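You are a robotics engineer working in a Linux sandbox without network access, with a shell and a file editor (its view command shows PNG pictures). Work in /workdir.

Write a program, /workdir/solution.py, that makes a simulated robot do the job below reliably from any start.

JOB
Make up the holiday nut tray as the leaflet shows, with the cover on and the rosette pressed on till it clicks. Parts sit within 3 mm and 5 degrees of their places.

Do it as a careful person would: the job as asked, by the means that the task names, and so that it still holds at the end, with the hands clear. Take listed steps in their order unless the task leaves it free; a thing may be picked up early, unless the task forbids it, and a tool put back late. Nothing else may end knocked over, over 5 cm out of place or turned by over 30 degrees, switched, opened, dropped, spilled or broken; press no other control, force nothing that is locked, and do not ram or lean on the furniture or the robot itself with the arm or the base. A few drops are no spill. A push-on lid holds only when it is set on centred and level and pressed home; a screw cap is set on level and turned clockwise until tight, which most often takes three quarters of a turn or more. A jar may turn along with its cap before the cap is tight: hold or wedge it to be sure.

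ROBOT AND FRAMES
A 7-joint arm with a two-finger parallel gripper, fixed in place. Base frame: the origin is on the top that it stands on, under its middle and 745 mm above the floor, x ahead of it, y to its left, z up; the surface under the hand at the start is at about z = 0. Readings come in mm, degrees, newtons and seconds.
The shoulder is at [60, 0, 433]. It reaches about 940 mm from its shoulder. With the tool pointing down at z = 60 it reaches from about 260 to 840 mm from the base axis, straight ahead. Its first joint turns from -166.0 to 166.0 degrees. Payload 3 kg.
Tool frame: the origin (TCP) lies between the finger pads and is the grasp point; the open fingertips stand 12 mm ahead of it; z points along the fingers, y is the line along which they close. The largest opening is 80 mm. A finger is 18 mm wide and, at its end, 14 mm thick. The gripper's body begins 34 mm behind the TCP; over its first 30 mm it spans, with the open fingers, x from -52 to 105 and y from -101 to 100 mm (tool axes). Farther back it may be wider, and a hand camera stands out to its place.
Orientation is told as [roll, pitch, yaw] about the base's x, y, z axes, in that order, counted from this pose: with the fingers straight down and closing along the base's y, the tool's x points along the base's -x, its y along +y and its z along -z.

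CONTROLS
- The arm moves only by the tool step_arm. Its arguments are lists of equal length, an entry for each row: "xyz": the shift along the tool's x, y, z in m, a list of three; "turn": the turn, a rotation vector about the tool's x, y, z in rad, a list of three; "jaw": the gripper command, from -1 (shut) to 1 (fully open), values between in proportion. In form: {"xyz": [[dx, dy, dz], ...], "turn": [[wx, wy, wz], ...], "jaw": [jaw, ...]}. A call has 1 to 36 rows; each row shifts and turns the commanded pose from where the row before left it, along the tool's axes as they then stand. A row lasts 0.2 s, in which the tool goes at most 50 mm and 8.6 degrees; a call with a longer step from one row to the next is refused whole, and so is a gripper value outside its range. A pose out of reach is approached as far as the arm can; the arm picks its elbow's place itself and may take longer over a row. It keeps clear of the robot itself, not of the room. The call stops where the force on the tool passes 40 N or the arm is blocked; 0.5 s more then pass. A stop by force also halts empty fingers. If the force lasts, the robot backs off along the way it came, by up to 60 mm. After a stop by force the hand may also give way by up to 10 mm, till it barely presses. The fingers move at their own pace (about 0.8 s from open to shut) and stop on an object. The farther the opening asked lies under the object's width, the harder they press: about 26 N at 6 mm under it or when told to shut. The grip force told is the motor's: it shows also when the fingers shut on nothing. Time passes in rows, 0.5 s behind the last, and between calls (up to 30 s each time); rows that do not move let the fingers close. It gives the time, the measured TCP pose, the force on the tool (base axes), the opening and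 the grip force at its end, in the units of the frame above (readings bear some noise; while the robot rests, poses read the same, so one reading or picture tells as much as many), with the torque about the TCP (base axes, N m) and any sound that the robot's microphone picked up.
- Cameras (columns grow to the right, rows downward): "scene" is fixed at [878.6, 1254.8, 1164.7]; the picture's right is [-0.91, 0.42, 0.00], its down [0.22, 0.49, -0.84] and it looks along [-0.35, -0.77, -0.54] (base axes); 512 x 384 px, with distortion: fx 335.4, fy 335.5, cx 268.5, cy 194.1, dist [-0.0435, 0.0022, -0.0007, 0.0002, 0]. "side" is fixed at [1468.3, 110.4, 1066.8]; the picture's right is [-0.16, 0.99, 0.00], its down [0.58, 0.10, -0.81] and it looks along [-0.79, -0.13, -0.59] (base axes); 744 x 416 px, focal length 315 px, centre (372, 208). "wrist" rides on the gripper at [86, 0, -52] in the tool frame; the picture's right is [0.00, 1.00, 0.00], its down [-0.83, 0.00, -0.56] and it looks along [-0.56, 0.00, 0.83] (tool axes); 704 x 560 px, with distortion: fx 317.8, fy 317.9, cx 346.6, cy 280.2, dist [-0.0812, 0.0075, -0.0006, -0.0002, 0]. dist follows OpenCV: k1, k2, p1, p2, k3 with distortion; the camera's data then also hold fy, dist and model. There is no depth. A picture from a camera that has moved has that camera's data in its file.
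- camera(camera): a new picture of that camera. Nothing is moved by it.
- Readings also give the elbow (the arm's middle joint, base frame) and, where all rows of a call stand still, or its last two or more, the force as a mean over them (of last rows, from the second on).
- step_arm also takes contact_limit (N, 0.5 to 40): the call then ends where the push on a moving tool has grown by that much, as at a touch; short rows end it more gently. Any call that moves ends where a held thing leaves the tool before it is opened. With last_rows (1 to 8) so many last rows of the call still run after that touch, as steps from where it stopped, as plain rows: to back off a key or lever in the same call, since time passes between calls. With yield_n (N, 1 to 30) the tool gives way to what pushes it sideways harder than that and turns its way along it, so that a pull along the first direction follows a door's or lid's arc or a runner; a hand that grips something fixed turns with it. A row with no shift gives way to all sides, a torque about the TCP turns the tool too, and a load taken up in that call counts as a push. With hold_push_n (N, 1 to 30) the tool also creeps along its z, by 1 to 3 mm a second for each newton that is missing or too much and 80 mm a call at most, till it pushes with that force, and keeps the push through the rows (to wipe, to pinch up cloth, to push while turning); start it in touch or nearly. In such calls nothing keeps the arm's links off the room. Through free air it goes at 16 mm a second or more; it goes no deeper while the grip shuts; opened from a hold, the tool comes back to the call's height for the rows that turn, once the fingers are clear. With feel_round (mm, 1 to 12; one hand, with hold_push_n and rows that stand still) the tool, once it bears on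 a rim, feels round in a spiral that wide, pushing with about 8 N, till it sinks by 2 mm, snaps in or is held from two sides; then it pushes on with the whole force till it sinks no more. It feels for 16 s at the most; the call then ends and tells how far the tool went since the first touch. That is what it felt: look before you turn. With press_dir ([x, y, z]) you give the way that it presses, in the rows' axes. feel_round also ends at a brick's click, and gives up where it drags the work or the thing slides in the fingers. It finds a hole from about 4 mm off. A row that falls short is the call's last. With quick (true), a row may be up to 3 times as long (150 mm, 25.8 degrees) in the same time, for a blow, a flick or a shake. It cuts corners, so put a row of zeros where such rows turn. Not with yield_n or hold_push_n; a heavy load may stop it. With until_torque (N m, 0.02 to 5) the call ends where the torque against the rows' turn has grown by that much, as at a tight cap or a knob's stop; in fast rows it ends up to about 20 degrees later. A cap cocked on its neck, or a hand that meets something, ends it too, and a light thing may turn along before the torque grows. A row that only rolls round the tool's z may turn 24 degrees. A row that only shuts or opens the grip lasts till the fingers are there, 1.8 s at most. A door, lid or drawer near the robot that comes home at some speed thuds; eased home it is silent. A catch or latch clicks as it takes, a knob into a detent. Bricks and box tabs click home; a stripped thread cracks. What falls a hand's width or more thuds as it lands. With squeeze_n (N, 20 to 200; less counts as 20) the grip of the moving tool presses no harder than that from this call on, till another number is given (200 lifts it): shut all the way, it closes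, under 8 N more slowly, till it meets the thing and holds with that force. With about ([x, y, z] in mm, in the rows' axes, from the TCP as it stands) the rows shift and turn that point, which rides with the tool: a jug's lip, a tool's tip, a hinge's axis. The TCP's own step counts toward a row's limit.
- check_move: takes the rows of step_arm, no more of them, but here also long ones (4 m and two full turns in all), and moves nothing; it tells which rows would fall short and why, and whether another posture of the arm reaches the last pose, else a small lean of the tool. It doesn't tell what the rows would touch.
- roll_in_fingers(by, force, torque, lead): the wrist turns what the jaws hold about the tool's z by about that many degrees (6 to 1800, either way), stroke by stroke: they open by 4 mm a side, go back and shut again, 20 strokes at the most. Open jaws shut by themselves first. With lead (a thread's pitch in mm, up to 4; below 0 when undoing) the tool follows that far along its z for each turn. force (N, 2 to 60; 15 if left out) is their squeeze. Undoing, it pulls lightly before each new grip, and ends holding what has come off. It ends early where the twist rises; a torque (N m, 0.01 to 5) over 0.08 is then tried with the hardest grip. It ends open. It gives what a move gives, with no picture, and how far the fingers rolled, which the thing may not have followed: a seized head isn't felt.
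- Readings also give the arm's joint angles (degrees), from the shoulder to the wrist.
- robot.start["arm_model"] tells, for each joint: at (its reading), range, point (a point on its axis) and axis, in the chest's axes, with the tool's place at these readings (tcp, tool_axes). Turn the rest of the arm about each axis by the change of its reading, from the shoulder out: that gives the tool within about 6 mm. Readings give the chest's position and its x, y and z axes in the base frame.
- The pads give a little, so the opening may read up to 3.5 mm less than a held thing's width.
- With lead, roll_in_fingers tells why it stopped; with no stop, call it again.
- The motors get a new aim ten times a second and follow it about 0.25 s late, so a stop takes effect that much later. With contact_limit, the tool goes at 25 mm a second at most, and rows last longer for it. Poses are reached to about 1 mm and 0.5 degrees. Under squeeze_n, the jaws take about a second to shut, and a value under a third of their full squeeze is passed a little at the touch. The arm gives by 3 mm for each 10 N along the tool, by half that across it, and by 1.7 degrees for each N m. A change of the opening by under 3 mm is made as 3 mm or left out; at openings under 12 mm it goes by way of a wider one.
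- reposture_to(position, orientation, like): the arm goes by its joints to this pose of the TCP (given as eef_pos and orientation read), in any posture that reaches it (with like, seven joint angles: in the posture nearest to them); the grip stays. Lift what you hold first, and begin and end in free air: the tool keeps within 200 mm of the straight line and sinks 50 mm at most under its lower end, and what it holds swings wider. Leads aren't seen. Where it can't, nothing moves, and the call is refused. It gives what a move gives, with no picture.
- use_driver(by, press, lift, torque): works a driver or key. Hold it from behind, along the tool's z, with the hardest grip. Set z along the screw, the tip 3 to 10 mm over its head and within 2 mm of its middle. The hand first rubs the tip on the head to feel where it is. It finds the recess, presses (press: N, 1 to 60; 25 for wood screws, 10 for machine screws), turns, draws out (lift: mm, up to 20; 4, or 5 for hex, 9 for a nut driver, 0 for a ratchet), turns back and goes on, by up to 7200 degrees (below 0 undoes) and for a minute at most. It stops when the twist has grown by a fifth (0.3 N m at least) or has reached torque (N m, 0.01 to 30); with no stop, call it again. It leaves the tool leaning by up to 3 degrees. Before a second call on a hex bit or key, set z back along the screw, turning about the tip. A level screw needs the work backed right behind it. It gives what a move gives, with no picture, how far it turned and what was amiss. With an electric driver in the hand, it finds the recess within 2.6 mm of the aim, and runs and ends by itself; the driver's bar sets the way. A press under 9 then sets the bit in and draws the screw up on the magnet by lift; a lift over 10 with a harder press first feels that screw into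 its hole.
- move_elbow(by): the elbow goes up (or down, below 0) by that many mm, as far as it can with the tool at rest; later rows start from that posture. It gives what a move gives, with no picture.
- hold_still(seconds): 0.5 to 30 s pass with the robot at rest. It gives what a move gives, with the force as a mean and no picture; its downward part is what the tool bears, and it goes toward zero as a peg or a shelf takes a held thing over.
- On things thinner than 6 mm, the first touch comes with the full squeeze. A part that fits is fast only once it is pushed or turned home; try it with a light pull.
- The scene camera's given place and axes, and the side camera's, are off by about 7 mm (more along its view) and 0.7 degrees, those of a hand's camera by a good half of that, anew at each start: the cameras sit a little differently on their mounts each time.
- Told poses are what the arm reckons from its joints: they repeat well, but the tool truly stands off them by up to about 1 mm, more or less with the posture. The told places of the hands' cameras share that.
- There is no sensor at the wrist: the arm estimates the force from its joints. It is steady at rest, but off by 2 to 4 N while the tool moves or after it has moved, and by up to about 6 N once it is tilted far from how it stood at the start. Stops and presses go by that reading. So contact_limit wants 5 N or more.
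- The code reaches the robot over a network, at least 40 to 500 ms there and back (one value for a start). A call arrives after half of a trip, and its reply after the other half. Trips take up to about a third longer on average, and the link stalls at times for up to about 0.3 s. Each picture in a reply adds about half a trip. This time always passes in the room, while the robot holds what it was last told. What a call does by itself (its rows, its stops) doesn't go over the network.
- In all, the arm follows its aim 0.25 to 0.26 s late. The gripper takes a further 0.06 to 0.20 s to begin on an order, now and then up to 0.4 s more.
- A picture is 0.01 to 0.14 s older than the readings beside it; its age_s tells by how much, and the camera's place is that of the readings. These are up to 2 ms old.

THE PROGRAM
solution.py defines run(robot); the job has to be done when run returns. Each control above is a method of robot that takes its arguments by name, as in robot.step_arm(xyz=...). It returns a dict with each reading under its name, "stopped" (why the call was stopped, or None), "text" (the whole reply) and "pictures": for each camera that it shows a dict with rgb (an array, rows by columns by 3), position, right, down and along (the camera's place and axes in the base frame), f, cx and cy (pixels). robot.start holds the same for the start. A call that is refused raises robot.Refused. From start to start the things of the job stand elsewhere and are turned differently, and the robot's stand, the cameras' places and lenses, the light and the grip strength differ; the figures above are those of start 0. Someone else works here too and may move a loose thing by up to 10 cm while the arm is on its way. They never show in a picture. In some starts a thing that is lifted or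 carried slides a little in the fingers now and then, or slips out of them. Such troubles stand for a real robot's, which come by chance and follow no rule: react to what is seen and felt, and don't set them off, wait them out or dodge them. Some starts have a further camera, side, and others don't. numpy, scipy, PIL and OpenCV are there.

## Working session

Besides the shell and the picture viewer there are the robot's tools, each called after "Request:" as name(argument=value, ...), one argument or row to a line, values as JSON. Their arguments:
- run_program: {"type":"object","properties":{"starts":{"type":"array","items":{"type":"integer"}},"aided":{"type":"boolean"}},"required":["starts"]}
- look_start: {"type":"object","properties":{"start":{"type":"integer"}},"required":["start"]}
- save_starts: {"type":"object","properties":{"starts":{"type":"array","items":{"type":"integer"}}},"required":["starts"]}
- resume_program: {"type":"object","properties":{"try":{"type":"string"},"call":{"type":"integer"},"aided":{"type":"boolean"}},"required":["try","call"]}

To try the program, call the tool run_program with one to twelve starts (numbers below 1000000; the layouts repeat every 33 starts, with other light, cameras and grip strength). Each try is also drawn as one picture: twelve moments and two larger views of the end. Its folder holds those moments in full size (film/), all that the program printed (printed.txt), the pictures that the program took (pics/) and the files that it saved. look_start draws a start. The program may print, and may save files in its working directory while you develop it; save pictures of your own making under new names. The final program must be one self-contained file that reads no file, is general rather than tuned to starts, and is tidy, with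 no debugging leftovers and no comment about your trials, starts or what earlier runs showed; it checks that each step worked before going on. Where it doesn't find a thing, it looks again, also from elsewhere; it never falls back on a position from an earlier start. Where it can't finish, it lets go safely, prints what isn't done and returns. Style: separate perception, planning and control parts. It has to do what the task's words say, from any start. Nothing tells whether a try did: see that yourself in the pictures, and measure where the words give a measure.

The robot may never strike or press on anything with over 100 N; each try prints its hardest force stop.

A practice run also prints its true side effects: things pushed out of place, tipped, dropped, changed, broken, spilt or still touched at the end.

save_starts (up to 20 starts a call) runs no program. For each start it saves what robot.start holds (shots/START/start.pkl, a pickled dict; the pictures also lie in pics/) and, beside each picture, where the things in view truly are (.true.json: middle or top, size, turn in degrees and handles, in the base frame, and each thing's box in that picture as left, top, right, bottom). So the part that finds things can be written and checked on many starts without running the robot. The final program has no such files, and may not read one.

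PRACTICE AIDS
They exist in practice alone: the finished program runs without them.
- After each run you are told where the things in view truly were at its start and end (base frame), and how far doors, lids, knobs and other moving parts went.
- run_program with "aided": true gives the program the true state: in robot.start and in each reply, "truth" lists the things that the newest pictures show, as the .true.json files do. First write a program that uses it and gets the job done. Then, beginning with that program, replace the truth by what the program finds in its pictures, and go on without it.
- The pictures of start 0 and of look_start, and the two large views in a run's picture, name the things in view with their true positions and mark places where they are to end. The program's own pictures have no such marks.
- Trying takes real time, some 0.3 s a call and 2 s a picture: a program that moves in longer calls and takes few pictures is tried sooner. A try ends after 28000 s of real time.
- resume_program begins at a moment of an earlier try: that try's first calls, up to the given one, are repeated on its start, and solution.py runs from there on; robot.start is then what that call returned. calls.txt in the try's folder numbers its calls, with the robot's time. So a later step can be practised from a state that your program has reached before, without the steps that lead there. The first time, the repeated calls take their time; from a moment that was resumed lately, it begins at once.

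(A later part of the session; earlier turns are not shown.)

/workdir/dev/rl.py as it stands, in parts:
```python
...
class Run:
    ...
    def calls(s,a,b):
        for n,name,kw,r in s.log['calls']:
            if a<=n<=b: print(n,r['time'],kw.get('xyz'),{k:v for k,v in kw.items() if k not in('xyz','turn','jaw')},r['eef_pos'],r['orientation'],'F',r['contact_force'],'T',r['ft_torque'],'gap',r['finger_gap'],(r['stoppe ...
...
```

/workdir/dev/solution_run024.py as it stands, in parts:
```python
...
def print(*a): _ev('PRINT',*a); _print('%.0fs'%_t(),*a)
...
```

Request:
run_program(
  starts=[68,58,51,73,80,85],
  aided=true,
)

```text
start 68: the program ran to its end; ended at 1262 s after 601 calls; force stops 0; side effects: none; picture: runs/024_start68/film.png
truly, at the start (base frame, mm): marble tray middle [297.0, -57.0, 18.0], turned -168.0 degrees; long divider middle [316.0, 140.0, 19.0], turned 0.0 degrees; short divider middle [351.0, -212.0, 19.0], turned 0.0 degrees; long divider middle [316.0, 102.0, 19.0], turned 0.0 degrees; short divider middle [351.0, -250.0, 19.0], turned 0.0 degrees; hazelnut cup middle [316.0, 290.0, 27.0], turned -90.0 degrees; chickpea cup middle [218.0, 293.0, 27.0], turned -153.0 degrees; pistachio cup middle [401.0, 210.0, 27.0], turned -90.0 degrees; raisin cup middle [231.0, 210.0, 27.0], turned -90.0 degrees; turkish delight cup middle [467.0, 398.0, 24.0], turned -111.0 degrees; raisin cup middle [435.0, 310.0, 27.0], turned -170.0 degrees; pistachio cup middle [316.0, 370.0, 27.0], turned -90.0 degrees; chickpea cup middle [316.0, 210.0, 27.0], turned -90.0 degrees; hazelnut cup middle [88.0, 246.0, 19.0], turned -109.0 degrees; tray cover middle [316.0, -400.0, 42.0], turned -90.0 degrees; rosette middle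 [185.0, -243.0, 19.0], turned 156.0 degrees
truly, at the end (base frame, mm): marble tray middle [319.0, -55.0, 18.0], turned -171.0 degrees; long divider middle [324.0, -83.0, 25.0], turned -171.0 degrees; short divider middle [351.0, -50.0, 25.0], turned 99.0 degrees; long divider middle [315.0, -26.0, 25.0], turned -171.0 degrees; short divider middle [287.0, -60.0, 25.0], turned 99.0 degrees; hazelnut cup middle [390.0, -102.0, 33.0], turned -165.0 degrees; chickpea cup middle [311.0, 1.0, 33.0], turned 146.0 degrees; pistachio cup middle [264.0, -120.0, 33.0], turned -161.0 degrees; raisin cup middle [255.0, -66.0, 33.0], turned -171.0 degrees; turkish delight cup middle [318.0, -55.0, 33.0], turned -163.0 degrees; raisin cup middle [382.0, -47.0, 33.0], turned 140.0 degrees; pistachio cup middle [375.0, 11.0, 33.0], turned -146.0 degrees; chickpea cup middle [328.0, -112.0, 33.0], turned -146.0 degrees; hazelnut cup middle [247.0, -9.0, 33.0], turned 130.0 degrees; tray cover middle [320.0, -54.0, 48.0], turned 8.0 degrees; rosette middle [320.0, -54.0, 85.0], turned -166.0 degrees
553s Setback: the fingers met something on the way to the purple cup.
573s Setback: the fingers met something on the way to the purple cup.
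594s Setback: the fingers met something on the way to the purple cup.
616s Setback: the fingers met something on the way to the purple cup.
734s Setback: the green cup caught on the way into its place.
801s Setback: the fingers did not close on the green cup.
830s Setback: the fingers did not close on the green cup.
858s Setback: the fingers did not close on the green cup.
885s Setback: the fingers did not close on the green cup.
915s Setback: the fingers did not close on the green cup.
942s Setback: the fingers did not close on the green cup.
968s Setback: the fingers did not close on the green cup.
1261s The tray is made up.
JUDGE OK worst 2.0 
calls 600 pics 84 cpu 223

start 58: the program ran to its end; ended at 827 s after 420 calls; force stops 0; side effects: none; picture: runs/024_start58/film.png
truly, at the start (base frame, mm): marble tray middle [286.0, 41.0, 18.0], turned -94.0 degrees; long divider middle [316.0, 240.0, 19.0], turned 0.0 degrees; short divider middle [351.0, -112.0, 19.0], turned 0.0 degrees; long divider middle [316.0, 202.0, 19.0], turned 0.0 degrees; short divider middle [351.0, -150.0, 19.0], turned 0.0 degrees; hazelnut cup middle [433.0, 411.0, 27.0], turned 52.0 degrees; chickpea cup middle [102.0, 413.0, 19.0], turned -144.0 degrees; pistachio cup middle [401.0, 310.0, 27.0], turned -90.0 degrees; raisin cup middle [165.0, 306.0, 23.0], turned -50.0 degrees; turkish delight cup middle [464.0, 494.0, 24.0], turned -138.0 degrees; raisin cup middle [331.0, 318.0, 27.0], turned 5.0 degrees; pistachio cup middle [304.0, 494.0, 27.0], turned -159.0 degrees; chickpea cup middle [255.0, 314.0, 27.0], turned -146.0 degrees; hazelnut cup middle [228.0, 463.0, 27.0], turned 73.0 degrees; tray cover middle [377.0, -301.0, 42.0], turned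 177.0 degrees; parts board middle [316.0, 345.0, 8.0], turned -90.0 degrees
truly, at the end (base frame, mm): marble tray middle [322.0, 39.0, 18.0], turned -94.0 degrees; long divider middle [293.0, 41.0, 25.0], turned 86.0 degrees; short divider middle [324.0, 71.0, 25.0], turned -4.0 degrees; long divider middle [351.0, 37.0, 25.0], turned 86.0 degrees; short divider middle [320.0, 7.0, 25.0], turned -4.0 degrees; hazelnut cup middle [261.0, -20.0, 33.0], turned 8.0 degrees; chickpea cup middle [379.0, 36.0, 33.0], turned 162.0 degrees; pistachio cup middle [269.0, 107.0, 33.0], turned -104.0 degrees; raisin cup middle [327.0, 103.0, 33.0], turned -103.0 degrees; turkish delight cup middle [321.0, 40.0, 33.0], turned -124.0 degrees; raisin cup middle [319.0, -25.0, 33.0], turned -57.0 degrees; pistachio cup middle [374.0, -29.0, 33.0], turned 137.0 degrees; chickpea cup middle [265.0, 44.0, 33.0], turned 180.0 degrees; hazelnut cup middle [384.0, 99.0, 33.0], turned 20.0 degrees; tray cover middle [321.0, 39.0, 48.0], turned -94.0 degrees; rosette middle [321.0, 39.0, 85.0], turned -34.0 degrees
464s Setback: the fingers did not close on the white cup.
826s The tray is made up.
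JUDGE OK worst 1.5 
calls 419 pics 68 cpu 128

start 51: the program ran to its end; ended at 708 s after 428 calls; force stops 0; side effects: none; picture: runs/024_start51/film.png
truly, at the start (base frame, mm): marble tray middle [446.0, 53.0, 18.0], turned -137.0 degrees; long divider middle [605.0, 159.0, 19.0], turned -45.0 degrees; short divider middle [381.0, -115.0, 19.0], turned -45.0 degrees; long divider middle [578.0, 132.0, 19.0], turned -45.0 degrees; short divider middle [354.0, -142.0, 19.0], turned -45.0 degrees; hazelnut cup middle [705.0, 427.0, 27.0], turned -85.0 degrees; chickpea cup middle [624.0, 337.0, 27.0], turned -22.0 degrees; pistachio cup middle [715.0, 148.0, 27.0], turned -135.0 degrees; raisin cup middle [595.0, 268.0, 27.0], turned -135.0 degrees; turkish delight cup middle [877.0, 243.0, 27.0], turned -93.0 degrees; raisin cup middle [783.0, 185.0, 27.0], turned -77.0 degrees; pistachio cup middle [774.0, 307.0, 27.0], turned -169.0 degrees; chickpea cup middle [655.0, 208.0, 27.0], turned -135.0 degrees; hazelnut cup middle [550.0, 382.0, 19.0], turned 15.0 degrees; tray cover middle [223.0, -223.0, 42.0], turned -135.0 degrees; rosette middle [260.0, -11.0, 19.0], turned 65.0 degrees
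truly, at the end (base frame, mm): marble tray middle [446.0, 53.0, 18.0], turned -137.0 degrees; long divider middle [466.0, 32.0, 25.0], turned 43.0 degrees; short divider middle [470.0, 75.0, 25.0], turned -47.0 degrees; long divider middle [427.0, 74.0, 25.0], turned -137.0 degrees; short divider middle [423.0, 31.0, 25.0], turned -47.0 degrees; hazelnut cup middle [360.0, 51.0, 33.0], turned -152.0 degrees; chickpea cup middle [407.0, 94.0, 33.0], turned -39.0 degrees; pistachio cup middle [440.0, -33.0, 33.0], turned 178.0 degrees; raisin cup middle [400.0, 10.0, 33.0], turned -162.0 degrees; turkish delight cup middle [447.0, 53.0, 33.0], turned 170.0 degrees; raisin cup middle [494.0, 96.0, 33.0], turned -85.0 degrees; pistachio cup middle [454.0, 139.0, 33.0], turned -176.0 degrees; chickpea cup middle [485.0, 11.0, 33.0], turned -162.0 degrees; hazelnut cup middle [533.0, 54.0, 33.0], turned -11.0 degrees; tray cover middle [446.0, 54.0, 48.0], turned -137.0 degrees; rosette middle [446.0, 54.0, 85.0], turned 78.0 degrees
202s Setback: the short divider caught on the way into its place.
212s Setback: the short divider caught on the way into its place.
278s Setback: the fingers did not close on the red cup.
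708s The tray is made up.
JUDGE OK worst 2.0 
calls 427 pics 67 cpu 113

start 73: the program ran to its end; ended at 644 s after 390 calls; force stops 0; side effects: none; picture: runs/024_start73/film.png
truly, at the start (base frame, mm): marble tray middle [325.0, -62.0, 18.0], turned -2.0 degrees; long divider middle [316.0, 140.0, 19.0], turned 0.0 degrees; short divider middle [351.0, -212.0, 19.0], turned 0.0 degrees; long divider middle [316.0, 102.0, 19.0], turned 0.0 degrees; short divider middle [351.0, -250.0, 19.0], turned 0.0 degrees; hazelnut cup middle [262.0, 289.0, 27.0], turned 134.0 degrees; chickpea cup middle [234.0, 360.0, 27.0], turned -2.0 degrees; pistachio cup middle [401.0, 210.0, 27.0], turned -90.0 degrees; raisin cup middle [231.0, 210.0, 27.0], turned -90.0 degrees; turkish delight cup middle [467.0, 380.0, 24.0], turned 80.0 degrees; raisin cup middle [460.0, 278.0, 25.0], turned -81.0 degrees; pistachio cup middle [332.0, 403.0, 27.0], turned -29.0 degrees; chickpea cup middle [316.0, 210.0, 27.0], turned -90.0 degrees; hazelnut cup middle [103.0, 317.0, 19.0], turned -94.0 degrees; tray cover middle [316.0, -400.0, 42.0], turned -90.0 degrees; rosette middle [210.0, -231.0, 19.0], turned -90.0 degrees
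truly, at the end (base frame, mm): marble tray middle [338.0, -62.0, 18.0], turned -2.0 degrees; long divider middle [337.0, -91.0, 25.0], turned -2.0 degrees; short divider middle [370.0, -64.0, 25.0], turned 88.0 degrees; long divider middle [338.0, -33.0, 25.0], turned -2.0 degrees; short divider middle [305.0, -61.0, 25.0], turned 88.0 degrees; hazelnut cup middle [399.0, -122.0, 33.0], turned 61.0 degrees; chickpea cup middle [340.0, -5.0, 33.0], turned -65.0 degrees; pistachio cup middle [404.0, -8.0, 33.0], turned -132.0 degrees; raisin cup middle [273.0, -60.0, 33.0], turned -163.0 degrees; turkish delight cup middle [339.0, -63.0, 33.0], turned 18.0 degrees; raisin cup middle [402.0, -66.0, 33.0], turned -134.0 degrees; pistachio cup middle [271.0, -117.0, 33.0], turned -110.0 degrees; chickpea cup middle [336.0, -119.0, 33.0], turned -152.0 degrees; hazelnut cup middle [275.0, -2.0, 33.0], turned -177.0 degrees; tray cover middle [337.0, -61.0, 48.0], turned -2.0 degrees; rosette middle [337.0, -61.0, 85.0], turned -41.0 degrees
183s Setback: the short divider caught on the way into its place.
644s The tray is made up.
JUDGE OK worst 1.8 
calls 389 pics 64 cpu 112

start 80: the program ran to its end; ended at 729 s after 453 calls; force stops 0; side effects: none; picture: runs/024_start80/film.png
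truly, at the start (base frame, mm): marble tray middle [234.0, -185.0, 18.0], turned -136.0 degrees; long divider middle [393.0, -54.0, 19.0], turned -45.0 degrees; short divider middle [169.0, -327.0, 19.0], turned -45.0 degrees; long divider middle [366.0, -81.0, 19.0], turned -45.0 degrees; short divider middle [142.0, -354.0, 19.0], turned -45.0 degrees; hazelnut cup middle [489.0, 55.0, 27.0], turned -133.0 degrees; chickpea cup middle [329.0, 196.0, 19.0], turned -35.0 degrees; pistachio cup middle [503.0, -64.0, 27.0], turned -135.0 degrees; raisin cup middle [383.0, 68.0, 27.0], turned -7.0 degrees; turkish delight cup middle [656.0, 20.0, 27.0], turned 78.0 degrees; raisin cup middle [559.0, -8.0, 27.0], turned -135.0 degrees; pistachio cup middle [594.0, 98.0, 27.0], turned 90.0 degrees; chickpea cup middle [443.0, -4.0, 27.0], turned -135.0 degrees; hazelnut cup middle [474.0, 183.0, 27.0], turned -62.0 degrees; tray cover middle [11.0, -436.0, 42.0], turned -135.0 degrees; rosette middle [36.0, -231.0, 19.0], turned 84.0 degrees
truly, at the end (base frame, mm): marble tray middle [258.0, -212.0, 18.0], turned -136.0 degrees; long divider middle [238.0, -191.0, 25.0], turned -136.0 degrees; short divider middle [281.0, -190.0, 25.0], turned -46.0 degrees; long divider middle [279.0, -233.0, 25.0], turned -136.0 degrees; short divider middle [235.0, -234.0, 25.0], turned -46.0 degrees; hazelnut cup middle [172.0, -215.0, 33.0], turned 161.0 degrees; chickpea cup middle [298.0, -252.0, 33.0], turned -121.0 degrees; pistachio cup middle [263.0, -126.0, 33.0], turned -151.0 degrees; raisin cup middle [305.0, -168.0, 33.0], turned -55.0 degrees; turkish delight cup middle [257.0, -211.0, 33.0], turned 3.0 degrees; raisin cup middle [212.0, -257.0, 33.0], turned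 157.0 degrees; pistachio cup middle [253.0, -298.0, 33.0], turned 24.0 degrees; chickpea cup middle [217.0, -170.0, 33.0], turned 139.0 degrees; hazelnut cup middle [344.0, -209.0, 33.0], turned -117.0 degrees; tray cover middle [258.0, -212.0, 48.0], turned -136.0 degrees; rosette middle [258.0, -212.0, 85.0], turned 138.0 degrees
157s Setback: the long divider caught on the way into its place.
168s Setback: the long divider caught on the way into its place.
421s Setback: the white cup slipped out of the fingers.
457s Setback: the fingers did not close on the white cup.
729s The tray is made up.
JUDGE OK worst 1.7 
calls 452 pics 74 cpu 133

start 85: the program ran to its end; ended at 676 s after 408 calls; force stops 0; side effects: none; picture: runs/024_start85/film.png
truly, at the start (base frame, mm): marble tray middle [253.0, -174.0, 18.0], turned -134.0 degrees; long divider middle [393.0, -54.0, 19.0], turned -45.0 degrees; short divider middle [169.0, -327.0, 19.0], turned -45.0 degrees; long divider middle [366.0, -81.0, 19.0], turned -45.0 degrees; short divider middle [142.0, -354.0, 19.0], turned -45.0 degrees; hazelnut cup middle [499.0, 52.0, 27.0], turned -135.0 degrees; chickpea cup middle [460.0, 193.0, 27.0], turned 151.0 degrees; pistachio cup middle [489.0, -81.0, 27.0], turned 121.0 degrees; raisin cup middle [359.0, 45.0, 27.0], turned -61.0 degrees; turkish delight cup middle [634.0, 60.0, 27.0], turned -148.0 degrees; raisin cup middle [569.0, 26.0, 27.0], turned -62.0 degrees; pistachio cup middle [536.0, 143.0, 27.0], turned 96.0 degrees; chickpea cup middle [445.0, 11.0, 27.0], turned 132.0 degrees; hazelnut cup middle [345.0, 200.0, 19.0], turned 91.0 degrees; tray cover middle [11.0, -436.0, 42.0], turned -135.0 degrees; rosette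 middle [2.0, -236.0, 14.0], turned 45.0 degrees
truly, at the end (base frame, mm): marble tray middle [272.0, -192.0, 18.0], turned -134.0 degrees; long divider middle [251.0, -172.0, 25.0], turned -134.0 degrees; short divider middle [294.0, -169.0, 25.0], turned -44.0 degrees; long divider middle [293.0, -212.0, 25.0], turned -134.0 degrees; short divider middle [250.0, -215.0, 25.0], turned -44.0 degrees; hazelnut cup middle [186.0, -198.0, 33.0], turned 151.0 degrees; chickpea cup middle [314.0, -231.0, 33.0], turned 76.0 degrees; pistachio cup middle [269.0, -278.0, 33.0], turned 87.0 degrees; raisin cup middle [227.0, -237.0, 33.0], turned -115.0 degrees; turkish delight cup middle [273.0, -192.0, 33.0], turned 168.0 degrees; raisin cup middle [316.0, -146.0, 33.0], turned -96.0 degrees; pistachio cup middle [275.0, -106.0, 33.0], turned 52.0 degrees; chickpea cup middle [230.0, -151.0, 33.0], turned 88.0 degrees; hazelnut cup middle [357.0, -186.0, 33.0], turned 37.0 degrees; tray cover middle [272.0, -193.0, 48.0], turned -134.0 degrees; rosette middle [272.0, -193.0, 85.0], turned 19.0 degrees
676s The tray is made up.
JUDGE OK worst 1.7 
calls 407 pics 64 cpu 114
```

```bash
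cd /workdir && cp solution.py dev/solution_run024.py && ./sum 024 170
```

```text
== 024_start51 layout 18  707.5 #
    225.6 #145 fit short divider q0.72 [0.96,0.53,0.67] shown0.71 moved [0.3,0.3,-1.1,-0,-0.3,0.5] err[1.1,-0.1,8.7] tilt 0.5/0 dyaw 0.2
    237.8 #153 hand short divider q0.67 [0.67,0,0.67] slid [0.2,1.2,-0.1,0,-0,-0] doubt [0.1,0.1,1,0.5,0.1,0.1] err[1.6,0.1,8.9] tilt 0.1/1 dyaw -0.1 gap 1.8
    288.8 #178 fit red cup q0.00 [0,0] shown1.00 moved [-0,-0,-0.1,-0,0,-0] err[-61.1,-50.5,0] tilt 0.0/0
    288.8 #178 recognise red cup True 1 [612.9,433.4,19.8] err[0.9,0.4,0.8] tilt 0.3/0
    576.8 #346 POSTURE True [35,0,-29,125,-87,0,-68] [33,0,-27,125,-88,-0,-67]
    579.7 #347 POSTURE True [5,20,0,75,0,85,-155] [4,20,1,75,-1,85,-155]
    614.5 #367 SITS red cup 1.7 q0.92 [0.89,0.95] shown1.00 [-0.6,-1.8,0.4,-0.4,0.6,-0] err[-0.2,-0.1,-0] tilt 0.7/0
    631.0 #376 NUDGE True
    672.4 #405 SITS cover 1.7 q0.95 [0.97,0.92] shown0.98 [-1,-0.5,-0.8,-0.4,0.2,-0.1] err[2,-0.1,-1.1] tilt 0.5/0 dyaw 0.3
== 024_start58 layout 25  826.5 #
    147.9 #75 SITS long divider 2.2 q0.92 [0.92] shown0.85 [-0,-0,2,0,0.1,0] err[-0.5,0.3,1.8] tilt 0.1/0 dyaw 0.0
    192.7 #100 POSTURE True [111,0,-89,125,35,0,-28] [108,0,-86,125,35,0,-28]
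    196.2 #101 POSTURE True [22,20,0,75,0,85,7] [22,20,-0,75,0,85,7]
    201.6 #105 fit rosette q0.00 [0] shown0.00 moved [0,-0,1.1,0.1,0.8,0] err[-0.2,-0.1,0] tilt 0.0/0
    240.3 #127 fit rosette q0.00 [0] shown0.00 moved [0,-0,1.1,0.1,0.8,0] err[-0.2,-0.1,0] tilt 0.0/0
    278.1 #147 POSTURE True [83,0,-78,125,-53,0,-15] [76,0,-71,125,-54,0,-14]
    281.3 #148 POSTURE True [5,20,0,75,0,85,-68] [6,20,-0,75,0,85,-68]
    294.3 #152 fit blue cup q0.00 [0,0] shown0.00 moved [-0,-0,0.5,0.9,-0.5,-0] err[-0.6,-0.3,0] tilt 0.0/0
    328.4 #170 SITS red cup 1.8 q0.94 [0.95,0.93] shown1.00 [-0,2.2,0.4,0.7,0.1,0] err[-0,-0.1,0.1] tilt 0.7/0
    347.4 #179 NUDGE True
    562.8 #280 fit white cup q0.03 [0.06,0] shown0.94 moved [6.2,-2.2,4.4,1.5,-1,0] err[-37.2,-87.6,6] tilt 0.0/0
    562.8 #280 recognise white cup True 1 [369.5,398.8,30.8] err[-3.5,-3.2,3.8] tilt 2.0/0
    568.9 #284 fit blue cup q0.00 [0,0] shown0.00 moved [-0,-0,0.5,0.9,-0.5,-0] err[-0.6,-0.3,0] tilt 0.0/0
    736.1 #369 SITS white cup 1.8 q0.96 [0.95,0.98] shown1.90 [0.5,1.7,0.6,-0.1,-0.3,-0] err[-0.4,0.2,0] tilt 0.3/0
    784.0 #396 POSTURE True [-84,0,19,125,-59,0,-126] [-78,0,13,125,-58,0,-127]
    787.1 #397 POSTURE True [-65,20,0,75,0,85,-185] [-65,20,0,75,-0,85,-185]
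== 024_start68 layout 2 1261.0 #
    161.9 #77 POSTURE True [-20,0,-26,125,-138,0,8] [-24,0,-23,125,-137,0,6]
    166.2 #78 POSTURE True [-46,20,0,75,0,85,-130] [-45,20,-2,74,1,85,-131]
    215.6 #103 POSTURE True [-46,0,-1,125,-146,0,14] [-45,0,-2,125,-147,-0,14]
    220.2 #104 POSTURE True [-47,20,0,75,0,85,-133] [-46,20,-1,75,0,85,-133]
    241.4 #116 hand short divider q0.60 [0.83,0.3,0.67] slid [0.4,0.3,0.4,-0,0,-0] doubt [0.1,0.1,0.3,0.5,0.1,0.1] err[-0.6,0.7,-1.6] tilt 0.3/1 dyaw -0.2 gap 2.4
    259.3 #126 SITS short divider 18.3 q0.96 [0.96] shown0.73 [0.2,-0.1,9.4,0,-5.7,-0] err[-0.5,-0.7,0] tilt 5.7/6 dyaw -0.1
    263.7 #128 POSTURE True [23,0,-36,125,-24,0,-18] [19,0,-32,125,-24,0,-18]
    266.8 #129 POSTURE True [-13,20,0,75,0,85,-42] [-13,20,-1,75,0,85,-42]
    271.1 #132 SITS short divider 2.9 q0.98 [0.98] shown0.73 [-0,-0.1,2.9,0,0,-0] err[-0.9,0.5,-6] tilt 0.0/6 dyaw -0.1
    277.1 #136 fit short divider q0.54 [0.96,0.67,0] shown1.00 moved [-0.7,1.2,1.9,-0.1,0.4,-0.3] err[-1.1,-0,1.2] tilt 0.4/0 dyaw 0.1
    293.0 #144 hand short divider q0.49 [0.81,0,0.67] slid [2.2,0.4,-0.1,-0,-0,0] doubt [0.1,0.1,0.8,0.5,0.1,0] err[-0.2,0.5,1] tilt 0.1/0 dyaw -0.2 gap 2.4
    317.1 #157 POSTURE True [101,0,-86,125,44,0,-60] [98,-0,-84,125,42,-0,-58]
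    320.5 #158 POSTURE True [14,20,0,75,0,85,-16] [14,20,0,75,-0,85,-16]
    540.1 #260 SITS purple cup 2.2 q0.77 [0.86,0.67] shown1.00 [1.5,-1.1,0.3,0.3,0.6,0] err[0.8,0.4,0.3] tilt 0.7/0
    751.9 #363 SITS green cup 2.2 q0.95 [0.95,0.95] shown1.00 [-1.9,-1,0,0.1,-0.2,-0] err[-0.7,0.8,0.9] tilt 0.2/0
    779.6 #374 NUDGE True
    781.6 #377 SITS green cup 5.6 q0.95 [0.95,0.95] shown1.00 [5.5,-0.2,0.1,0.4,0.1,-0] err[-0.4,-0.5,0.5] tilt 0.4/0
    980.3 #449 fit green cup q0.70 [0.55,0.85] shown0.87 moved [-4.4,-5.3,-3.9,-4.5,3,0] err[1.5,3.2,-3.9] tilt 5.4/0
   1064.7 #500 ASIDE tilt2->2 red cup cost46 [246,84,28,-12,48,0] -> [485,40,39,-40,48,0] 72
   1084.4 #507 ASIDE tilt0->0 red cup cost43 [247,84,29,-4,48,-0] -> [485,40,39,-40,48,0] 72
   1178.2 #546 SITS white cup 1.8 q0.97 [0.97,0.98] shown2.00 [0.9,1.4,0.6,-0.1,0.2,0] err[-0.7,0.3,0.2] tilt 0.2/0
   1257.4 #598 SITS rosette 2.7 q0.94 [0.94] shown0.97 [0.1,-0,2.6,0,-0.3,0] err[-1,-0.8,2.6] tilt 0.3/0
== 024_start73 layout 7  644.3 #
    163.2 #102 fit rosette q0.00 [0] shown0.00 moved [0,0,1.3,-0.1,0.1,-0] err[-0,0.8,0] tilt 0.0/0
    186.0 #118 hand short divider q0.44 [0.65,0,0.67] slid [0.6,0.7,-0.1,0,0,0.1] doubt [0.1,0.1,1,0.5,0.1,0.1] err[-0.1,1.6,0.3] tilt 0.6/3 dyaw 0.2 gap 2.3
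    205.1 #133 fit rosette q0.00 [0] shown0.00 moved [0,0,1.3,-0.1,0.1,-0] err[-0,0.8,0] tilt 0.0/0
    234.1 #151 SITS short divider 0.7 q0.96 [0.96] shown0.80 [0.1,0.1,-5.1,-0,-0.4,-0] err[0.8,0.2,-4.8] tilt 0.4/0 dyaw -0.1
    237.2 #153 POSTURE True [87,0,-82,125,37,0,-46] [84,-0,-79,125,35,-0,-45]
    240.2 #154 POSTURE True [5,20,0,75,0,85,-10] [5,20,0,75,-0,85,-9]
    500.8 #299 fit red cup q0.00 [0,0] shown0.00 moved [-0,0,0.8,-0.5,-0.4,0] err[-0.4,0.8,0] tilt 0.0/0
    603.8 #363 SITS cover 3.1 q0.91 [0.97,0.85] shown1.00 [-0.6,2.7,-0.6,0.5,-0.1,-0] err[0.1,3.2,-1.2] tilt 0.5/0 dyaw -0.2
    607.1 #365 POSTURE True [-136,0,96,125,-26,0,-102] [-128,1,88,125,-28,1,-99]
    610.4 #366 POSTURE True [-39,20,0,75,0,85,-127] [-40,20,0,75,-0,85,-127]
== 024_start80 layout 14  729.2 #
    56.2 #43 stock False [[12,-436,41]] 14 15 mount [89.2,-0.1,-55.2] leaflet [413,-271,-0,441]
    135.3 #81 SITS long divider 2.6 q0.92 [0.92] shown0.85 [0,0,2.5,-0,-0.1,0] err[0.1,0.7,2.5] tilt 0.1/0 dyaw -0.3
    182.8 #117 fit long divider q0.42 [0.94,0,0.33] shown1.00 moved [0.6,1,-0.3,-0,-0.2,0.5] err[0.8,-0.1,6.5] tilt 0.5/0 dyaw -0.0
    182.8 #117 recognise long divider True 1 [394.8,-55,19] err[0.8,0,0] tilt 0.0/0 dyaw -0.0
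    275.2 #182 POSTURE True [-85,0,-8,125,-132,0,12] [-85,0,-8,125,-132,-0,13]
    279.0 #183 POSTURE True [-93,20,0,75,0,85,-120] [-93,20,0,75,0,85,-120]
    293.0 #187 fit green cup q0.00 [0,0] shown0.00 moved [0,-0,0.5,0.5,0.4,0] err[0.6,-0.6,0] tilt 0.0/0
    418.3 #255 stop stopped in row 8: the held thing left the tool heard None [350.5,-98.1,100.6] F [1.8,0.8,-0.7] gap 14.4
    431.5 #265 recognise white cup True 3 [356.4,-53.8,27.5] err[0.4,-0.8,0.5] tilt 2.7/0
    435.0 #267 POSTURE True [-82,0,72,125,41,0,-30] [-78,-0,68,125,41,0,-30]
    437.7 #268 POSTURE True [-9,20,0,75,0,85,12] [-9,20,0,75,-0,85,12]
    464.9 #282 fit white cup q0.12 [0.21,0.04] shown1.00 moved [-4.6,-3.2,-2.2,-1.4,-1.2,0.1] err[-35.8,13.1,-0] tilt 0.0/0
    464.9 #282 recognise white cup True 1 [385.4,-68.4,28.8] err[-0.6,-0.4,1.8] tilt 1.5/0
    552.1 #335 hand white cup q0.81 [0.68,0.93] slid [-0.5,0.5,-5.3,0.1,-0,-0] doubt [0.4,0.2,0.4,0.6,0.2,0] err[0.1,0.4,0.4] tilt 0.3/1 gap 44.4
== 024_start85 layout 19  676.2 #
    124.5 #76 SITS long divider 2.0 q0.93 [0.93] shown0.85 [0.1,0,1,-0,-0.6,0] err[-0.4,0.1,0.8] tilt 0.6/0 dyaw -0.2
    127.1 #78 POSTURE True [-74,0,36,125,156,0,-138] [-67,0,29,125,156,-0,-138]
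    132.0 #79 POSTURE True [-38,20,0,75,0,85,18] [-37,20,-2,75,1,85,17]
    168.5 #104 POSTURE True [-135,0,80,125,-22,0,29] [-129,0,74,125,-22,-0,29]
    171.4 #105 POSTURE True [-55,20,0,75,0,85,7] [-54,20,-1,75,0,85,7]
    236.6 #151 POSTURE True [-159,0,71,125,-5,0,-113] [-153,0,65,125,-5,0,-113]
    239.3 #152 POSTURE True [-88,20,0,75,0,85,-118] [-87,20,-2,75,0,85,-118]
    282.2 #174 POSTURE True [-16,0,-25,125,-94,0,-61] [-16,0,-26,125,-92,-0,-63]
    285.2 #175 POSTURE True [-41,20,0,75,0,85,-155] [-39,20,-3,75,1,85,-156]
    571.0 #344 POSTURE True [61,0,-71,125,56,0,-83] [59,0,-69,125,56,0,-82]
    573.8 #345 POSTURE True [-10,20,0,75,0,85,-27] [-9,20,-1,75,0,85,-27]
    605.8 #368 ASIDE tilt29->6 rosette cost71 [243,-104,24,72,24,0] -> [497,17,30,-17,48,0] 66
    611.0 #372 ASIDE tilt29->5 rosette cost58 [243,-104,24,72,24,0] -> [497,17,28,-17,48,0] 66
```

```bash
cd /workdir && cat ev; W=210 ./ev 024_start68 520 680
```

```text
#!/bin/bash
# ev RUN t0 t1 [exclude]
awk -v a=$2 -v b=$3 '$1>=a && $1<=b' $(ls -d /workdir/runs/*$1 | tail -1)/events.txt | grep -v -E "${4:-XXXX}" | sed 's/, /,/g; s/\.0\([],]\)/\1/g; s/-0\([],]\)/0\1/g; s/  */ /g; s/would fall short: row [0-9,]*/short/; s/ heard None//; s/stopped in //' | cut -c1-${W:-170}
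 526.3 #252 hand purple cup q0.70 [0.8,0.59] slid [0.2,0.2,-1.1,0,0,0] doubt [0.3,0.3,0.3,0.7,0.2,0] err[0.6,-0.4,-0.9] tilt 0.1/2 gap 45.0
 526.3 #252 fit tray q0.95 [0.95] shown0.59 moved [-0.3,-0.6,0.1,0,0,0] err[0.1,-0.2,0.1] tilt 0.0/0 dyaw -0.1
 532.1 #255 stop row 7: contact [309.8,-54.9,53.5] F [0.4,-1,2.9] gap 45.0
 540.1 #260 fit tray q0.95 [0.95] shown0.50 moved [-0.5,0.3,0,0,0,0] err[0.7,-0.4,0] tilt 0.0/0 dyaw -0.1
 540.1 #260 SITS purple cup 2.2 q0.77 [0.86,0.67] shown1.00 [1.5,-1.1,0.3,0.3,0.6,0] err[0.8,0.4,0.3] tilt 0.7/0
 548.8 #265 stop row 8: contact [315.1,-56.7,63.5] F [2,-0.2,3.7] gap 72.0
 552.9 #266 PRINT Setback: the fingers met something on the way to the purple cup.
 555.0 #268 plan purple cup cost61 [256,-12,53,-26,20,0] -> [258,-12,53,-16,20,0] 72
 561.5 #271 fit purple cup q0.75 [0.88,0.62] shown0.92 moved [0.3,-0.1,0.1,0,0,0] err[0.4,0.5,0.1] tilt 0.0/0
 561.5 #272 plan purple cup cost63 [255,-12,54,-36,28,0] -> [258,-12,54,-16,28,0] 72
 568.3 #274 stop row 10: contact [312.3,-58.1,61.7] F [0.3,-1.9,1.4] gap 72.0
 572.8 #275 PRINT Setback: the fingers met something on the way to the purple cup.
 575.0 #277 plan purple cup cost70 [255,-12,54,74,28,0] -> [258,-12,54,-16,28,0] 72
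 583.5 #280 fit purple cup q0.75 [0.95,0.55] shown1.00 moved [0.4,-0.2,0,0,0,0] err[-0.1,0.6,0.1] tilt 0.0/0
 583.5 #281 plan purple cup cost66 [255,-12,54,74,28,0] -> [258,-12,54,-16,28,0] 72
 589.2 #283 stop row 12: contact [310.3,-53.1,57.9] F [0.8,0.5,-0.7] gap 72.0
 594.0 #284 PRINT Setback: the fingers met something on the way to the purple cup.
 596.2 #286 plan purple cup cost66 [255,-12,53,144,-20,0] -> [258,-12,53,164,-20,0] 72
 604.5 #289 fit purple cup q0.80 [0.86,0.74] shown0.88 moved [0.3,-0.5,0,0,0,0] err[-0.5,1.1,0.1] tilt 0.0/0
 604.5 #290 plan purple cup cost62 [254,-12,53,144,-20,0] -> [258,-12,53,164,-20,0] 72
 611.0 #292 stop row 11: contact [309.4,-56.1,61] F [2.1,-2.5,2.1] gap 71.7
 615.6 #293 PRINT Setback: the fingers met something on the way to the purple cup.
 617.8 #295 plan purple cup cost69 [254,-12,53,64,20,0] -> [258,-12,53,64,20,0] 62
 625.9 #298 fit purple cup q0.71 [0.93,0.5] shown0.92 moved [-0.4,0.6,0,0,0,0] err[0,0.6,0.1] tilt 0.0/0
 625.9 #299 plan purple cup cost67 [255,-12,53,64,20,0] -> [258,-12,53,64,20,0] 62
 632.9 #301 stop row 12: contact [309.1,-54.2,54.6] F [0.2,-0.1,1.3] gap 61.8
 643.7 #307 hand purple cup q0.79 [0.86,0.73] slid [0.3,0.6,-0.1,0.2,-0.1,0] doubt [0.3,0.2,0.3,0.6,0.2,0] err[0.1,0.5,-0.8] tilt 0.4/1 gap 45.0
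 643.7 #307 fit tray q0.94 [0.94] shown0.58 moved [0.5,-0.6,0,0,0,0] err[0.1,0.1,0.1] tilt 0.0/0 dyaw -0.1
 650.6 #311 stop row 7: contact [311.1,-55.3,55.4] F [1,-1.5,0.9] gap 45.0
 658.8 #316 fit tray q0.96 [0.96] shown0.62 moved [-0.3,0.1,-0.3,0,0,0] err[0.4,0.1,-0.2] tilt 0.0/0 dyaw -0.1
 658.8 #316 SITS purple cup 0.7 q0.79 [0.95,0.64] shown1.00 [0.4,0.4,0.2,0.1,0.6,0] err[-0.1,0.6,0] tilt 0.6/0
 658.8 #317 plan white cup cost38 [271,51,46,-2,29,-2] -> [201,-20,54,-18,28,0] 72
 666.5 #320 fit white cup q0.95 [0.95,0.95] shown1.00 moved [-0.1,1.2,1.4,2,0.6,0] err[-0.7,0.3,0.1] tilt 0.0/0
 666.5 #321 plan white cup cost35 [271,51,48,-11,28,0] -> [201,-20,54,-18,28,0] 72
```

```bash
cd /workdir && W=210 ./ev 024_start68 700 1010; cat dev/rl.py | head -60
```

```text
 709.0 #341 fit green cup q0.90 [0.88,0.93] shown0.94 moved [0.9,0.2,1.3,-0.2,-0.5,0] err[-0.4,0.1,0] tilt 0.0/0
 709.0 #342 plan green cup cost27 [450,55,46,-25,10,0] -> [303,3,52,-31,10,0] 72
 727.8 #349 hand green cup q0.83 [0.86,0.79] slid [0.5,0.3,0.5,0.2,0,0] doubt [0.3,0.2,0.3,0.5,0.2,0] err[-0.2,-0.1,0.6] tilt 0.4/0 gap 44.7
 727.8 #349 fit tray q0.77 [0.77] shown0.29 moved [0.4,-0.3,0.3,0,0,-0.2] err[-0.1,-0.3,0] tilt 0.0/0 dyaw -0.3
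 730.6 #351 stop row 10: contact [364.2,12.2,58.6] F [3,-1.6,-1.7] gap 44.7
 733.7 #351 PRINT Setback: the green cup caught on the way into its place.
 738.4 #355 hand green cup q0.82 [0.84,0.79] slid [0.4,0.1,-0.2,0.2,0,0] doubt [0.3,0.2,0.3,0.5,0.2,0] err[0.7,0.3,-0.1] tilt 0.1/0 gap 44.7
 738.4 #355 fit tray q0.79 [0.79] shown0.31 moved [-0.3,0,-0.1,0,0,0] err[0.2,-0.3,-0.1] tilt 0.0/0 dyaw -0.4
 744.0 #358 stop row 7: contact [363.7,13.2,53.5] F [4.1,-2,-0.5] gap 44.7
 751.9 #363 fit tray q0.89 [0.89] shown0.31 moved [2.9,1.7,1,0,0,0.3] err[-1.3,0.5,0.8] tilt 0.0/0 dyaw -0.1
 751.9 #363 SITS green cup 2.2 q0.95 [0.95,0.95] shown1.00 [-1.9,-1,0,0.1,-0.2,0] err[-0.7,0.8,0.9] tilt 0.2/0
 779.6 #374 NUDGE True
 781.6 #377 fit tray q0.86 [0.86] shown0.56 moved [-5.7,-0.1,-0.4,0,0,-1.7] err[-0.8,-0.3,0.4] tilt 0.0/0 dyaw 0.2
 781.6 #377 SITS green cup 5.6 q0.95 [0.95,0.95] shown1.00 [5.5,-0.2,0.1,0.4,0.1,0] err[-0.4,-0.5,0.5] tilt 0.4/0
 800.9 #384 PRINT Setback: the fingers did not close on the green cup.
 803.2 #386 plan green cup cost53 [302,2,52,78,10,0] -> [307,2,53,48,10,0] 72
 812.8 #389 fit green cup q0.80 [0.72,0.87] shown0.94 moved [-0.8,0.8,0.1,0,0,0] err[-0.5,1,0.1] tilt 0.0/0
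 812.8 #390 plan green cup cost48 [303,2,52,78,10,0] -> [307,2,53,48,10,0] 72
 829.9 #394 PRINT Setback: the fingers did not close on the green cup.
 832.2 #396 plan green cup cost49 [303,2,52,118,-10,0] -> [307,2,53,148,-10,0] 72
 839.4 #399 fit green cup q0.83 [0.75,0.9] shown0.90 moved [-0.9,-1.2,0,0,0,0] err[-0.9,0.4,0] tilt 0.0/0
 839.4 #400 plan green cup cost48 [303,2,52,118,-10,0] -> [307,2,53,148,-10,0] 72
 857.8 #404 PRINT Setback: the fingers did not close on the green cup.
 860.2 #406 plan green cup cost51 [303,2,52,88,-10,0] -> [307,2,53,148,-10,0] 72
 866.7 #409 fit green cup q0.80 [0.68,0.93] shown0.88 moved [-1.1,2.2,0.1,0,0,0] err[-0.4,0.4,0.1] tilt 0.0/0
 866.7 #410 plan green cup cost47 [305,2,52,88,10,0] -> [307,2,53,48,10,0] 72
 884.8 #414 PRINT Setback: the fingers did not close on the green cup.
 887.0 #416 plan green cup cost60 [305,2,53,-102,20,0] -> [307,2,54,-32,20,0] 72
 897.5 #419 fit green cup q0.88 [0.81,0.95] shown0.92 moved [0.1,0.2,0,0,0,0] err[-0.4,0.1,0.1] tilt 0.0/0
 897.5 #420 plan green cup cost51 [305,2,53,-92,20,0] -> [307,2,54,-32,20,0] 72
 915.3 #424 PRINT Setback: the fingers did not close on the green cup.
 917.6 #426 plan green cup cost50 [305,2,53,-62,20,0] -> [307,2,54,-32,20,0] 72
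 924.3 #429 fit green cup q0.94 [0.93,0.95] shown0.92 moved [0,-0.6,0,0,0,0] err[-0.5,-0.3,0.1] tilt 0.0/0
 924.3 #430 plan green cup cost49 [305,2,53,-62,20,0] -> [307,2,54,-32,20,0] 72
 942.0 #434 PRINT Setback: the fingers did not close on the green cup.
 944.4 #436 plan green cup cost54 [305,2,53,-102,20,0] -> [307,2,54,-32,20,0] 72
 950.6 #439 fit green cup q0.90 [0.86,0.95] shown0.92 moved [-2,2.2,-0.1,0,0,0] err[-0.1,-0.1,0.1] tilt 0.0/0
 950.6 #440 plan green cup cost55 [307,1,54,-101,28,0] -> [307,2,54,-32,28,0] 72
 968.4 #444 PRINT Setback: the fingers did not close on the green cup.
 970.8 #446 plan green cup cost60 [307,1,52,49,10,0] -> [307,2,53,48,10,0] 72
 980.3 #449 fit green cup q0.70 [0.55,0.85] shown0.87 moved [-4.4,-5.3,-3.9,-4.5,3,0] err[1.5,3.2,-3.9] tilt 5.4/0
 980.3 #450 plan green cup cost61 [309,2,49,97,15,-3] -> [307,2,54,48,20,0] 72
 987.8 #453 fit green cup q0.80 [0.76,0.84] shown0.87 moved [3.6,3.2,4.4,4.5,-3,0.1] err[-0.9,0.7,0.1] tilt 0.0/0
 987.8 #454 plan green cup cost54 [307,2,52,48,10,0] -> [307,2,53,48,10,0] 72
 996.0 #457 fit green cup q0.82 [0.79,0.86] shown0.90 moved [-0.3,0.1,0,0,0,0] err[-0.6,0.7,0.1] tilt 0.0/0
 996.0 #458 plan green cup cost52 [308,2,53,48,10,0] -> [307,2,53,48,10,0] 72
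from env import *
class Run:
    def __init__(s,name):
        s.dir=sorted(glob.glob(f'/workdir/runs/*{name}'))[-1]; s.log=pickle.load(open(s.dir+'/log.pkl','rb')); s.cam=None
        s.v={v['n']:v for v in s.log['views']}
    def file(s,n): return sorted(glob.glob(s.dir+'/pics/*_wrist.png'),key=lambda f:int(f.split('/')[-1].split('_')[0]))[1:][list(s.v).index(n)]
    def at(s,n):
        r=s.v[n]; pic=dict(r['pic'],rgb=cv2.imread(s.file(n))[...,::-1].copy())
        if s.cam is None:
            s.cam=Camera(pic,r['pose']); s.cam.seat,s.cam.cast,s.cam.correction,s.cam.calibrated=s.log['seat'],s.log['cast'],s.log['correction'],True
        sc=Scene(); sc.leaflet=r['leaflet']; sc.held=None
        for k,v,pose,placed,held in r['parts']:
            p=Part(k,v,pose.copy()); p.placed=placed; sc.parts.append(p)
            if k=='tray': sc.tray=p
            if held: sc.held=p
        return View(s.cam,pic,r['gap']),sc,Eyes(s.cam,sc)
    def truth(s,n): return truth_parts(s.v[n]['truth'] or [])
    def calls(s,a,b):
        for n,name,kw,r in s.log['calls']:
            if a<=n<=b: print(n,r['time'],kw.get('xyz'),{k:v for k,v in kw.items() if k not in('xyz','turn','jaw')},r['eef_pos'],r['orientation'],'F',r['contact_force'],'T',r['ft_torque'],'gap',r['finger_gap'],(r['stopped'] or '')[:60],r.get('heard') or '')
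def nearest(sc,kind,point): return min((p for p in sc.parts if p.kind==kind),key=lambda p:length(p.middle-point))
```

```bash
cd /workdir/dev && python3 -c "
from rl import *
R=Run('024_start68'); R.calls(261,266); print(); R.calls(272,275); print(); R.calls(348,396)
" | cut -c1-230
```

```text
263 547.0 6 {} [330.8, -65.8, 98.3] [-0.1, 28.1, -28.2] F [0.3, -1.2, 1.6] T [0.1, 0.03, 0.15] gap 72.0  
264 548.8 4 {} [320.3, -59.8, 76.2] [-0.1, 28.1, -28.3] F [0.2, -1.8, 0.9] T [0.08, 0.04, 0.28] gap 72.0  
265 551.3 12 {'contact_limit': 7} [315.1, -56.7, 63.5] [0.0, 28.1, -28.2] F [2.0, -0.2, 3.7] T [-0.04, -0.06, 0.5] gap 72.0 stopped in row 8: the force on the tool changed by as much a 
266 552.9 3 {} [320.6, -60.8, 77.0] [-0.1, 28.1, -28.2] F [0.1, -0.8, 0.1] T [-0.07, 0.11, 0.26] gap 72.0  

273 568.3 5 {} [317.1, -63.6, 76.7] [0.1, 28.1, -48.0] F [0.7, -0.3, 0.7] T [0.0, -0.04, 0.07] gap 72.0  
274 571.2 12 {'contact_limit': 7} [312.3, -58.1, 61.7] [0.1, 28.1, -48.0] F [0.3, -1.9, 1.4] T [0.11, -0.1, 0.21] gap 72.0 stopped in row 10: the force on the tool changed by as much  
275 572.8 3 {} [317.3, -63.2, 76.7] [0.0, 28.1, -48.1] F [-0.4, 1.2, 0.3] T [-0.27, 0.13, 0.17] gap 72.0  

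348 727.8 17 {} [363.7, 13.1, 100.0] [0.1, 9.8, -28.3] F [1.7, 0.5, -0.8] T [-0.03, 0.25, 0.28] gap 44.7  
350 730.6 4 {'contact_limit': 8} [363.5, 12.4, 80.0] [-0.2, 10.0, -28.3] F [-0.9, -2.0, -0.7] T [0.2, 0.03, 0.23] gap 44.7  
351 733.7 10 {'contact_limit': 7} [364.2, 12.2, 58.6] [-0.3, 10.0, -28.3] F [3.0, -1.6, -1.7] T [0.18, 0.35, 0.13] gap 44.7 stopped in row 10: the force on the tool changed by as much  
352 736.0 7 {} [363.6, 12.6, 125.8] [-0.3, 10.0, -28.3] F [1.5, -1.1, -0.6] T [-0.05, 0.22, 0.13] gap 44.7  
354 738.4 4 {} [362.4, 12.7, 100.5] [-0.3, 10.0, -28.3] F [-1.3, -1.4, 1.7] T [0.0, -0.13, 0.35] gap 44.7  
356 741.1 4 {'contact_limit': 8} [363.3, 12.8, 80.5] [-0.3, 10.1, -28.3] F [1.3, 0.5, 0.0] T [0.08, 0.13, 0.29] gap 44.7  
357 744.0 10 {'contact_limit': 7} [362.6, 13.1, 58.7] [-0.5, 10.0, -28.4] F [0.1, -0.3, 4.2] T [-0.12, 0.14, 0.39] gap 44.7  
358 746.4 9 {'contact_limit': 7} [363.7, 13.2, 53.5] [-0.4, 9.9, -28.2] F [4.1, -2.0, -0.5] T [0.05, 0.46, 0.22] gap 44.7 stopped in row 7: the force on the tool changed by as much a 
359 747.7 1 {} [364.1, 13.9, 53.7] [-0.2, 9.9, -28.6] F [4.3, 3.7, 0.2] T [0.14, 0.12, -0.01] gap 54.9  
360 749.9 6 {} [370.2, 8.7, 102.9] [-0.4, 9.9, -28.8] F [0.4, -1.3, -0.6] T [0.07, 0.17, 0.1] gap 55.5  
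362 751.9 3 {} [380.5, 1.9, 122.0] [0.4, 8.3, -27.9] F [0.8, 1.8, 0.1] T [-0.14, 0.2, 0.1] gap 55.5  
366 760.2 10 {} [363.1, 4.1, 101.3] [-0.1, 10.2, -78.2] F [1.7, 0.1, 0.1] T [-0.06, 0.43, 0.14] gap 71.7  
367 762.1 5 {} [361.6, 7.9, 77.4] [-0.1, 10.2, -78.1] F [-0.4, -1.6, 1.8] T [0.11, 0.02, 0.22] gap 71.7  
368 765.5 12 {'contact_limit': 7} [360.7, 12.6, 52.3] [-0.1, 10.2, -78.1] F [1.8, -1.4, 0.4] T [0.14, 0.21, 0.29] gap 71.7  
369 771.4 1 {'squeeze_n': 20} [357.5, 11.9, 51.6] [-0.5, 10.0, -78.3] F [-7.9, -4.3, 2.8] T [-0.03, 0.43, 0.17] gap 48.3  
370 772.9 3 {} [357.6, 11.8, 51.6] [-0.7, 10.3, -78.5] F [-6.9, -2.7, 4.3] T [0.12, 0.2, 0.17] gap 48.3  
371 774.1 1 {} [359.2, 11.9, 51.6] [-0.9, 10.1, -78.7] F [-5.6, 0.9, -0.1] T [-0.03, 0.36, 0.03] gap 48.0  
372 775.2 1 {} [359.1, 11.9, 51.7] [-0.6, 10.1, -78.4] F [-6.5, 1.8, 0.7] T [0.24, 0.3, -0.04] gap 48.0  
373 777.5 1 {} [359.0, 11.9, 51.6] [-0.6, 10.1, -78.5] F [-0.2, -1.7, 0.8] T [0.17, 0.18, 0.19] gap 55.8  
374 779.6 6 {} [363.6, 1.2, 101.9] [0.1, 9.9, -77.9] F [1.7, 0.3, -0.7] T [-0.01, 0.42, 0.04] gap 55.8  
376 781.6 3 {} [364.7, -9.7, 123.3] [0.4, 7.9, -76.5] F [2.7, -0.2, 0.7] T [-0.03, 0.54, -0.03] gap 55.8  
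380 788.1 5 {} [367.6, 2.6, 101.9] [0.5, 10.0, -59.5] F [0.8, 0.3, 2.1] T [0.07, 0.07, 0.36] gap 71.7  
381 789.8 4 {} [364.7, 6.3, 77.7] [0.4, 10.0, -59.6] F [0.4, -0.4, -0.7] T [0.17, 0.15, 0.2] gap 71.7  
382 793.1 12 {'contact_limit': 7} [363.0, 10.7, 52.3] [0.0, 9.8, -59.7] F [-0.1, -1.5, 1.3] T [0.13, 0.05, 0.36] gap 71.7  
383 799.1 1 {'squeeze_n': 20} [359.8, 8.9, 51.7] [-0.4, 9.9, -60.5] F [-6.9, -2.6, -2.1] T [-0.07, 0.43, -0.19] gap 52.5  
384 800.9 1 {} [360.1, 9.4, 51.5] [-0.6, 9.9, -60.6] F [-0.2, -0.6, 0.3] T [0.06, 0.13, 0.16] gap 72.0  
385 803.2 7 {} [362.9, 10.2, 130.4] [0.3, 9.8, -59.6] F [-0.3, -0.4, -0.4] T [0.12, -0.05, 0.07] gap 72.0  
388 812.8 22 {} [365.9, 25.5, 136.1] [-0.3, 9.9, 80.3] F [1.6, -1.9, 1.0] T [0.13, 0.14, 0.23] gap 72.0  
391 818.3 4 {} [364.8, 14.6, 78.2] [-0.3, 9.9, 80.3] F [0.7, -0.8, 0.9] T [0.06, 0.38, 0.35] gap 72.0  
392 821.6 12 {'contact_limit': 7} [364.1, 9.9, 52.1] [-0.3, 9.9, 80.2] F [0.3, -1.6, 1.2] T [0.19, 0.24, 0.35] gap 72.0  
393 827.5 1 {'squeeze_n': 20} [360.6, 11.4, 52.1] [0.2, 10.0, 81.0] F [-4.3, 0.2, 1.5] T [0.3, 0.64, 0.6] gap 52.5  
394 829.9 1 {} [360.3, 11.6, 52.0] [0.3, 10.0, 81.6] F [1.6, -0.3, 0.3] T [0.08, 0.44, 0.2] gap 72.0  
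395 832.2 7 {} [363.8, 9.9, 130.3] [-0.1, 10.2, 80.5] F [0.3, -1.4, -0.7] T [0.21, 0.14, 0.17] gap 72.0  
```

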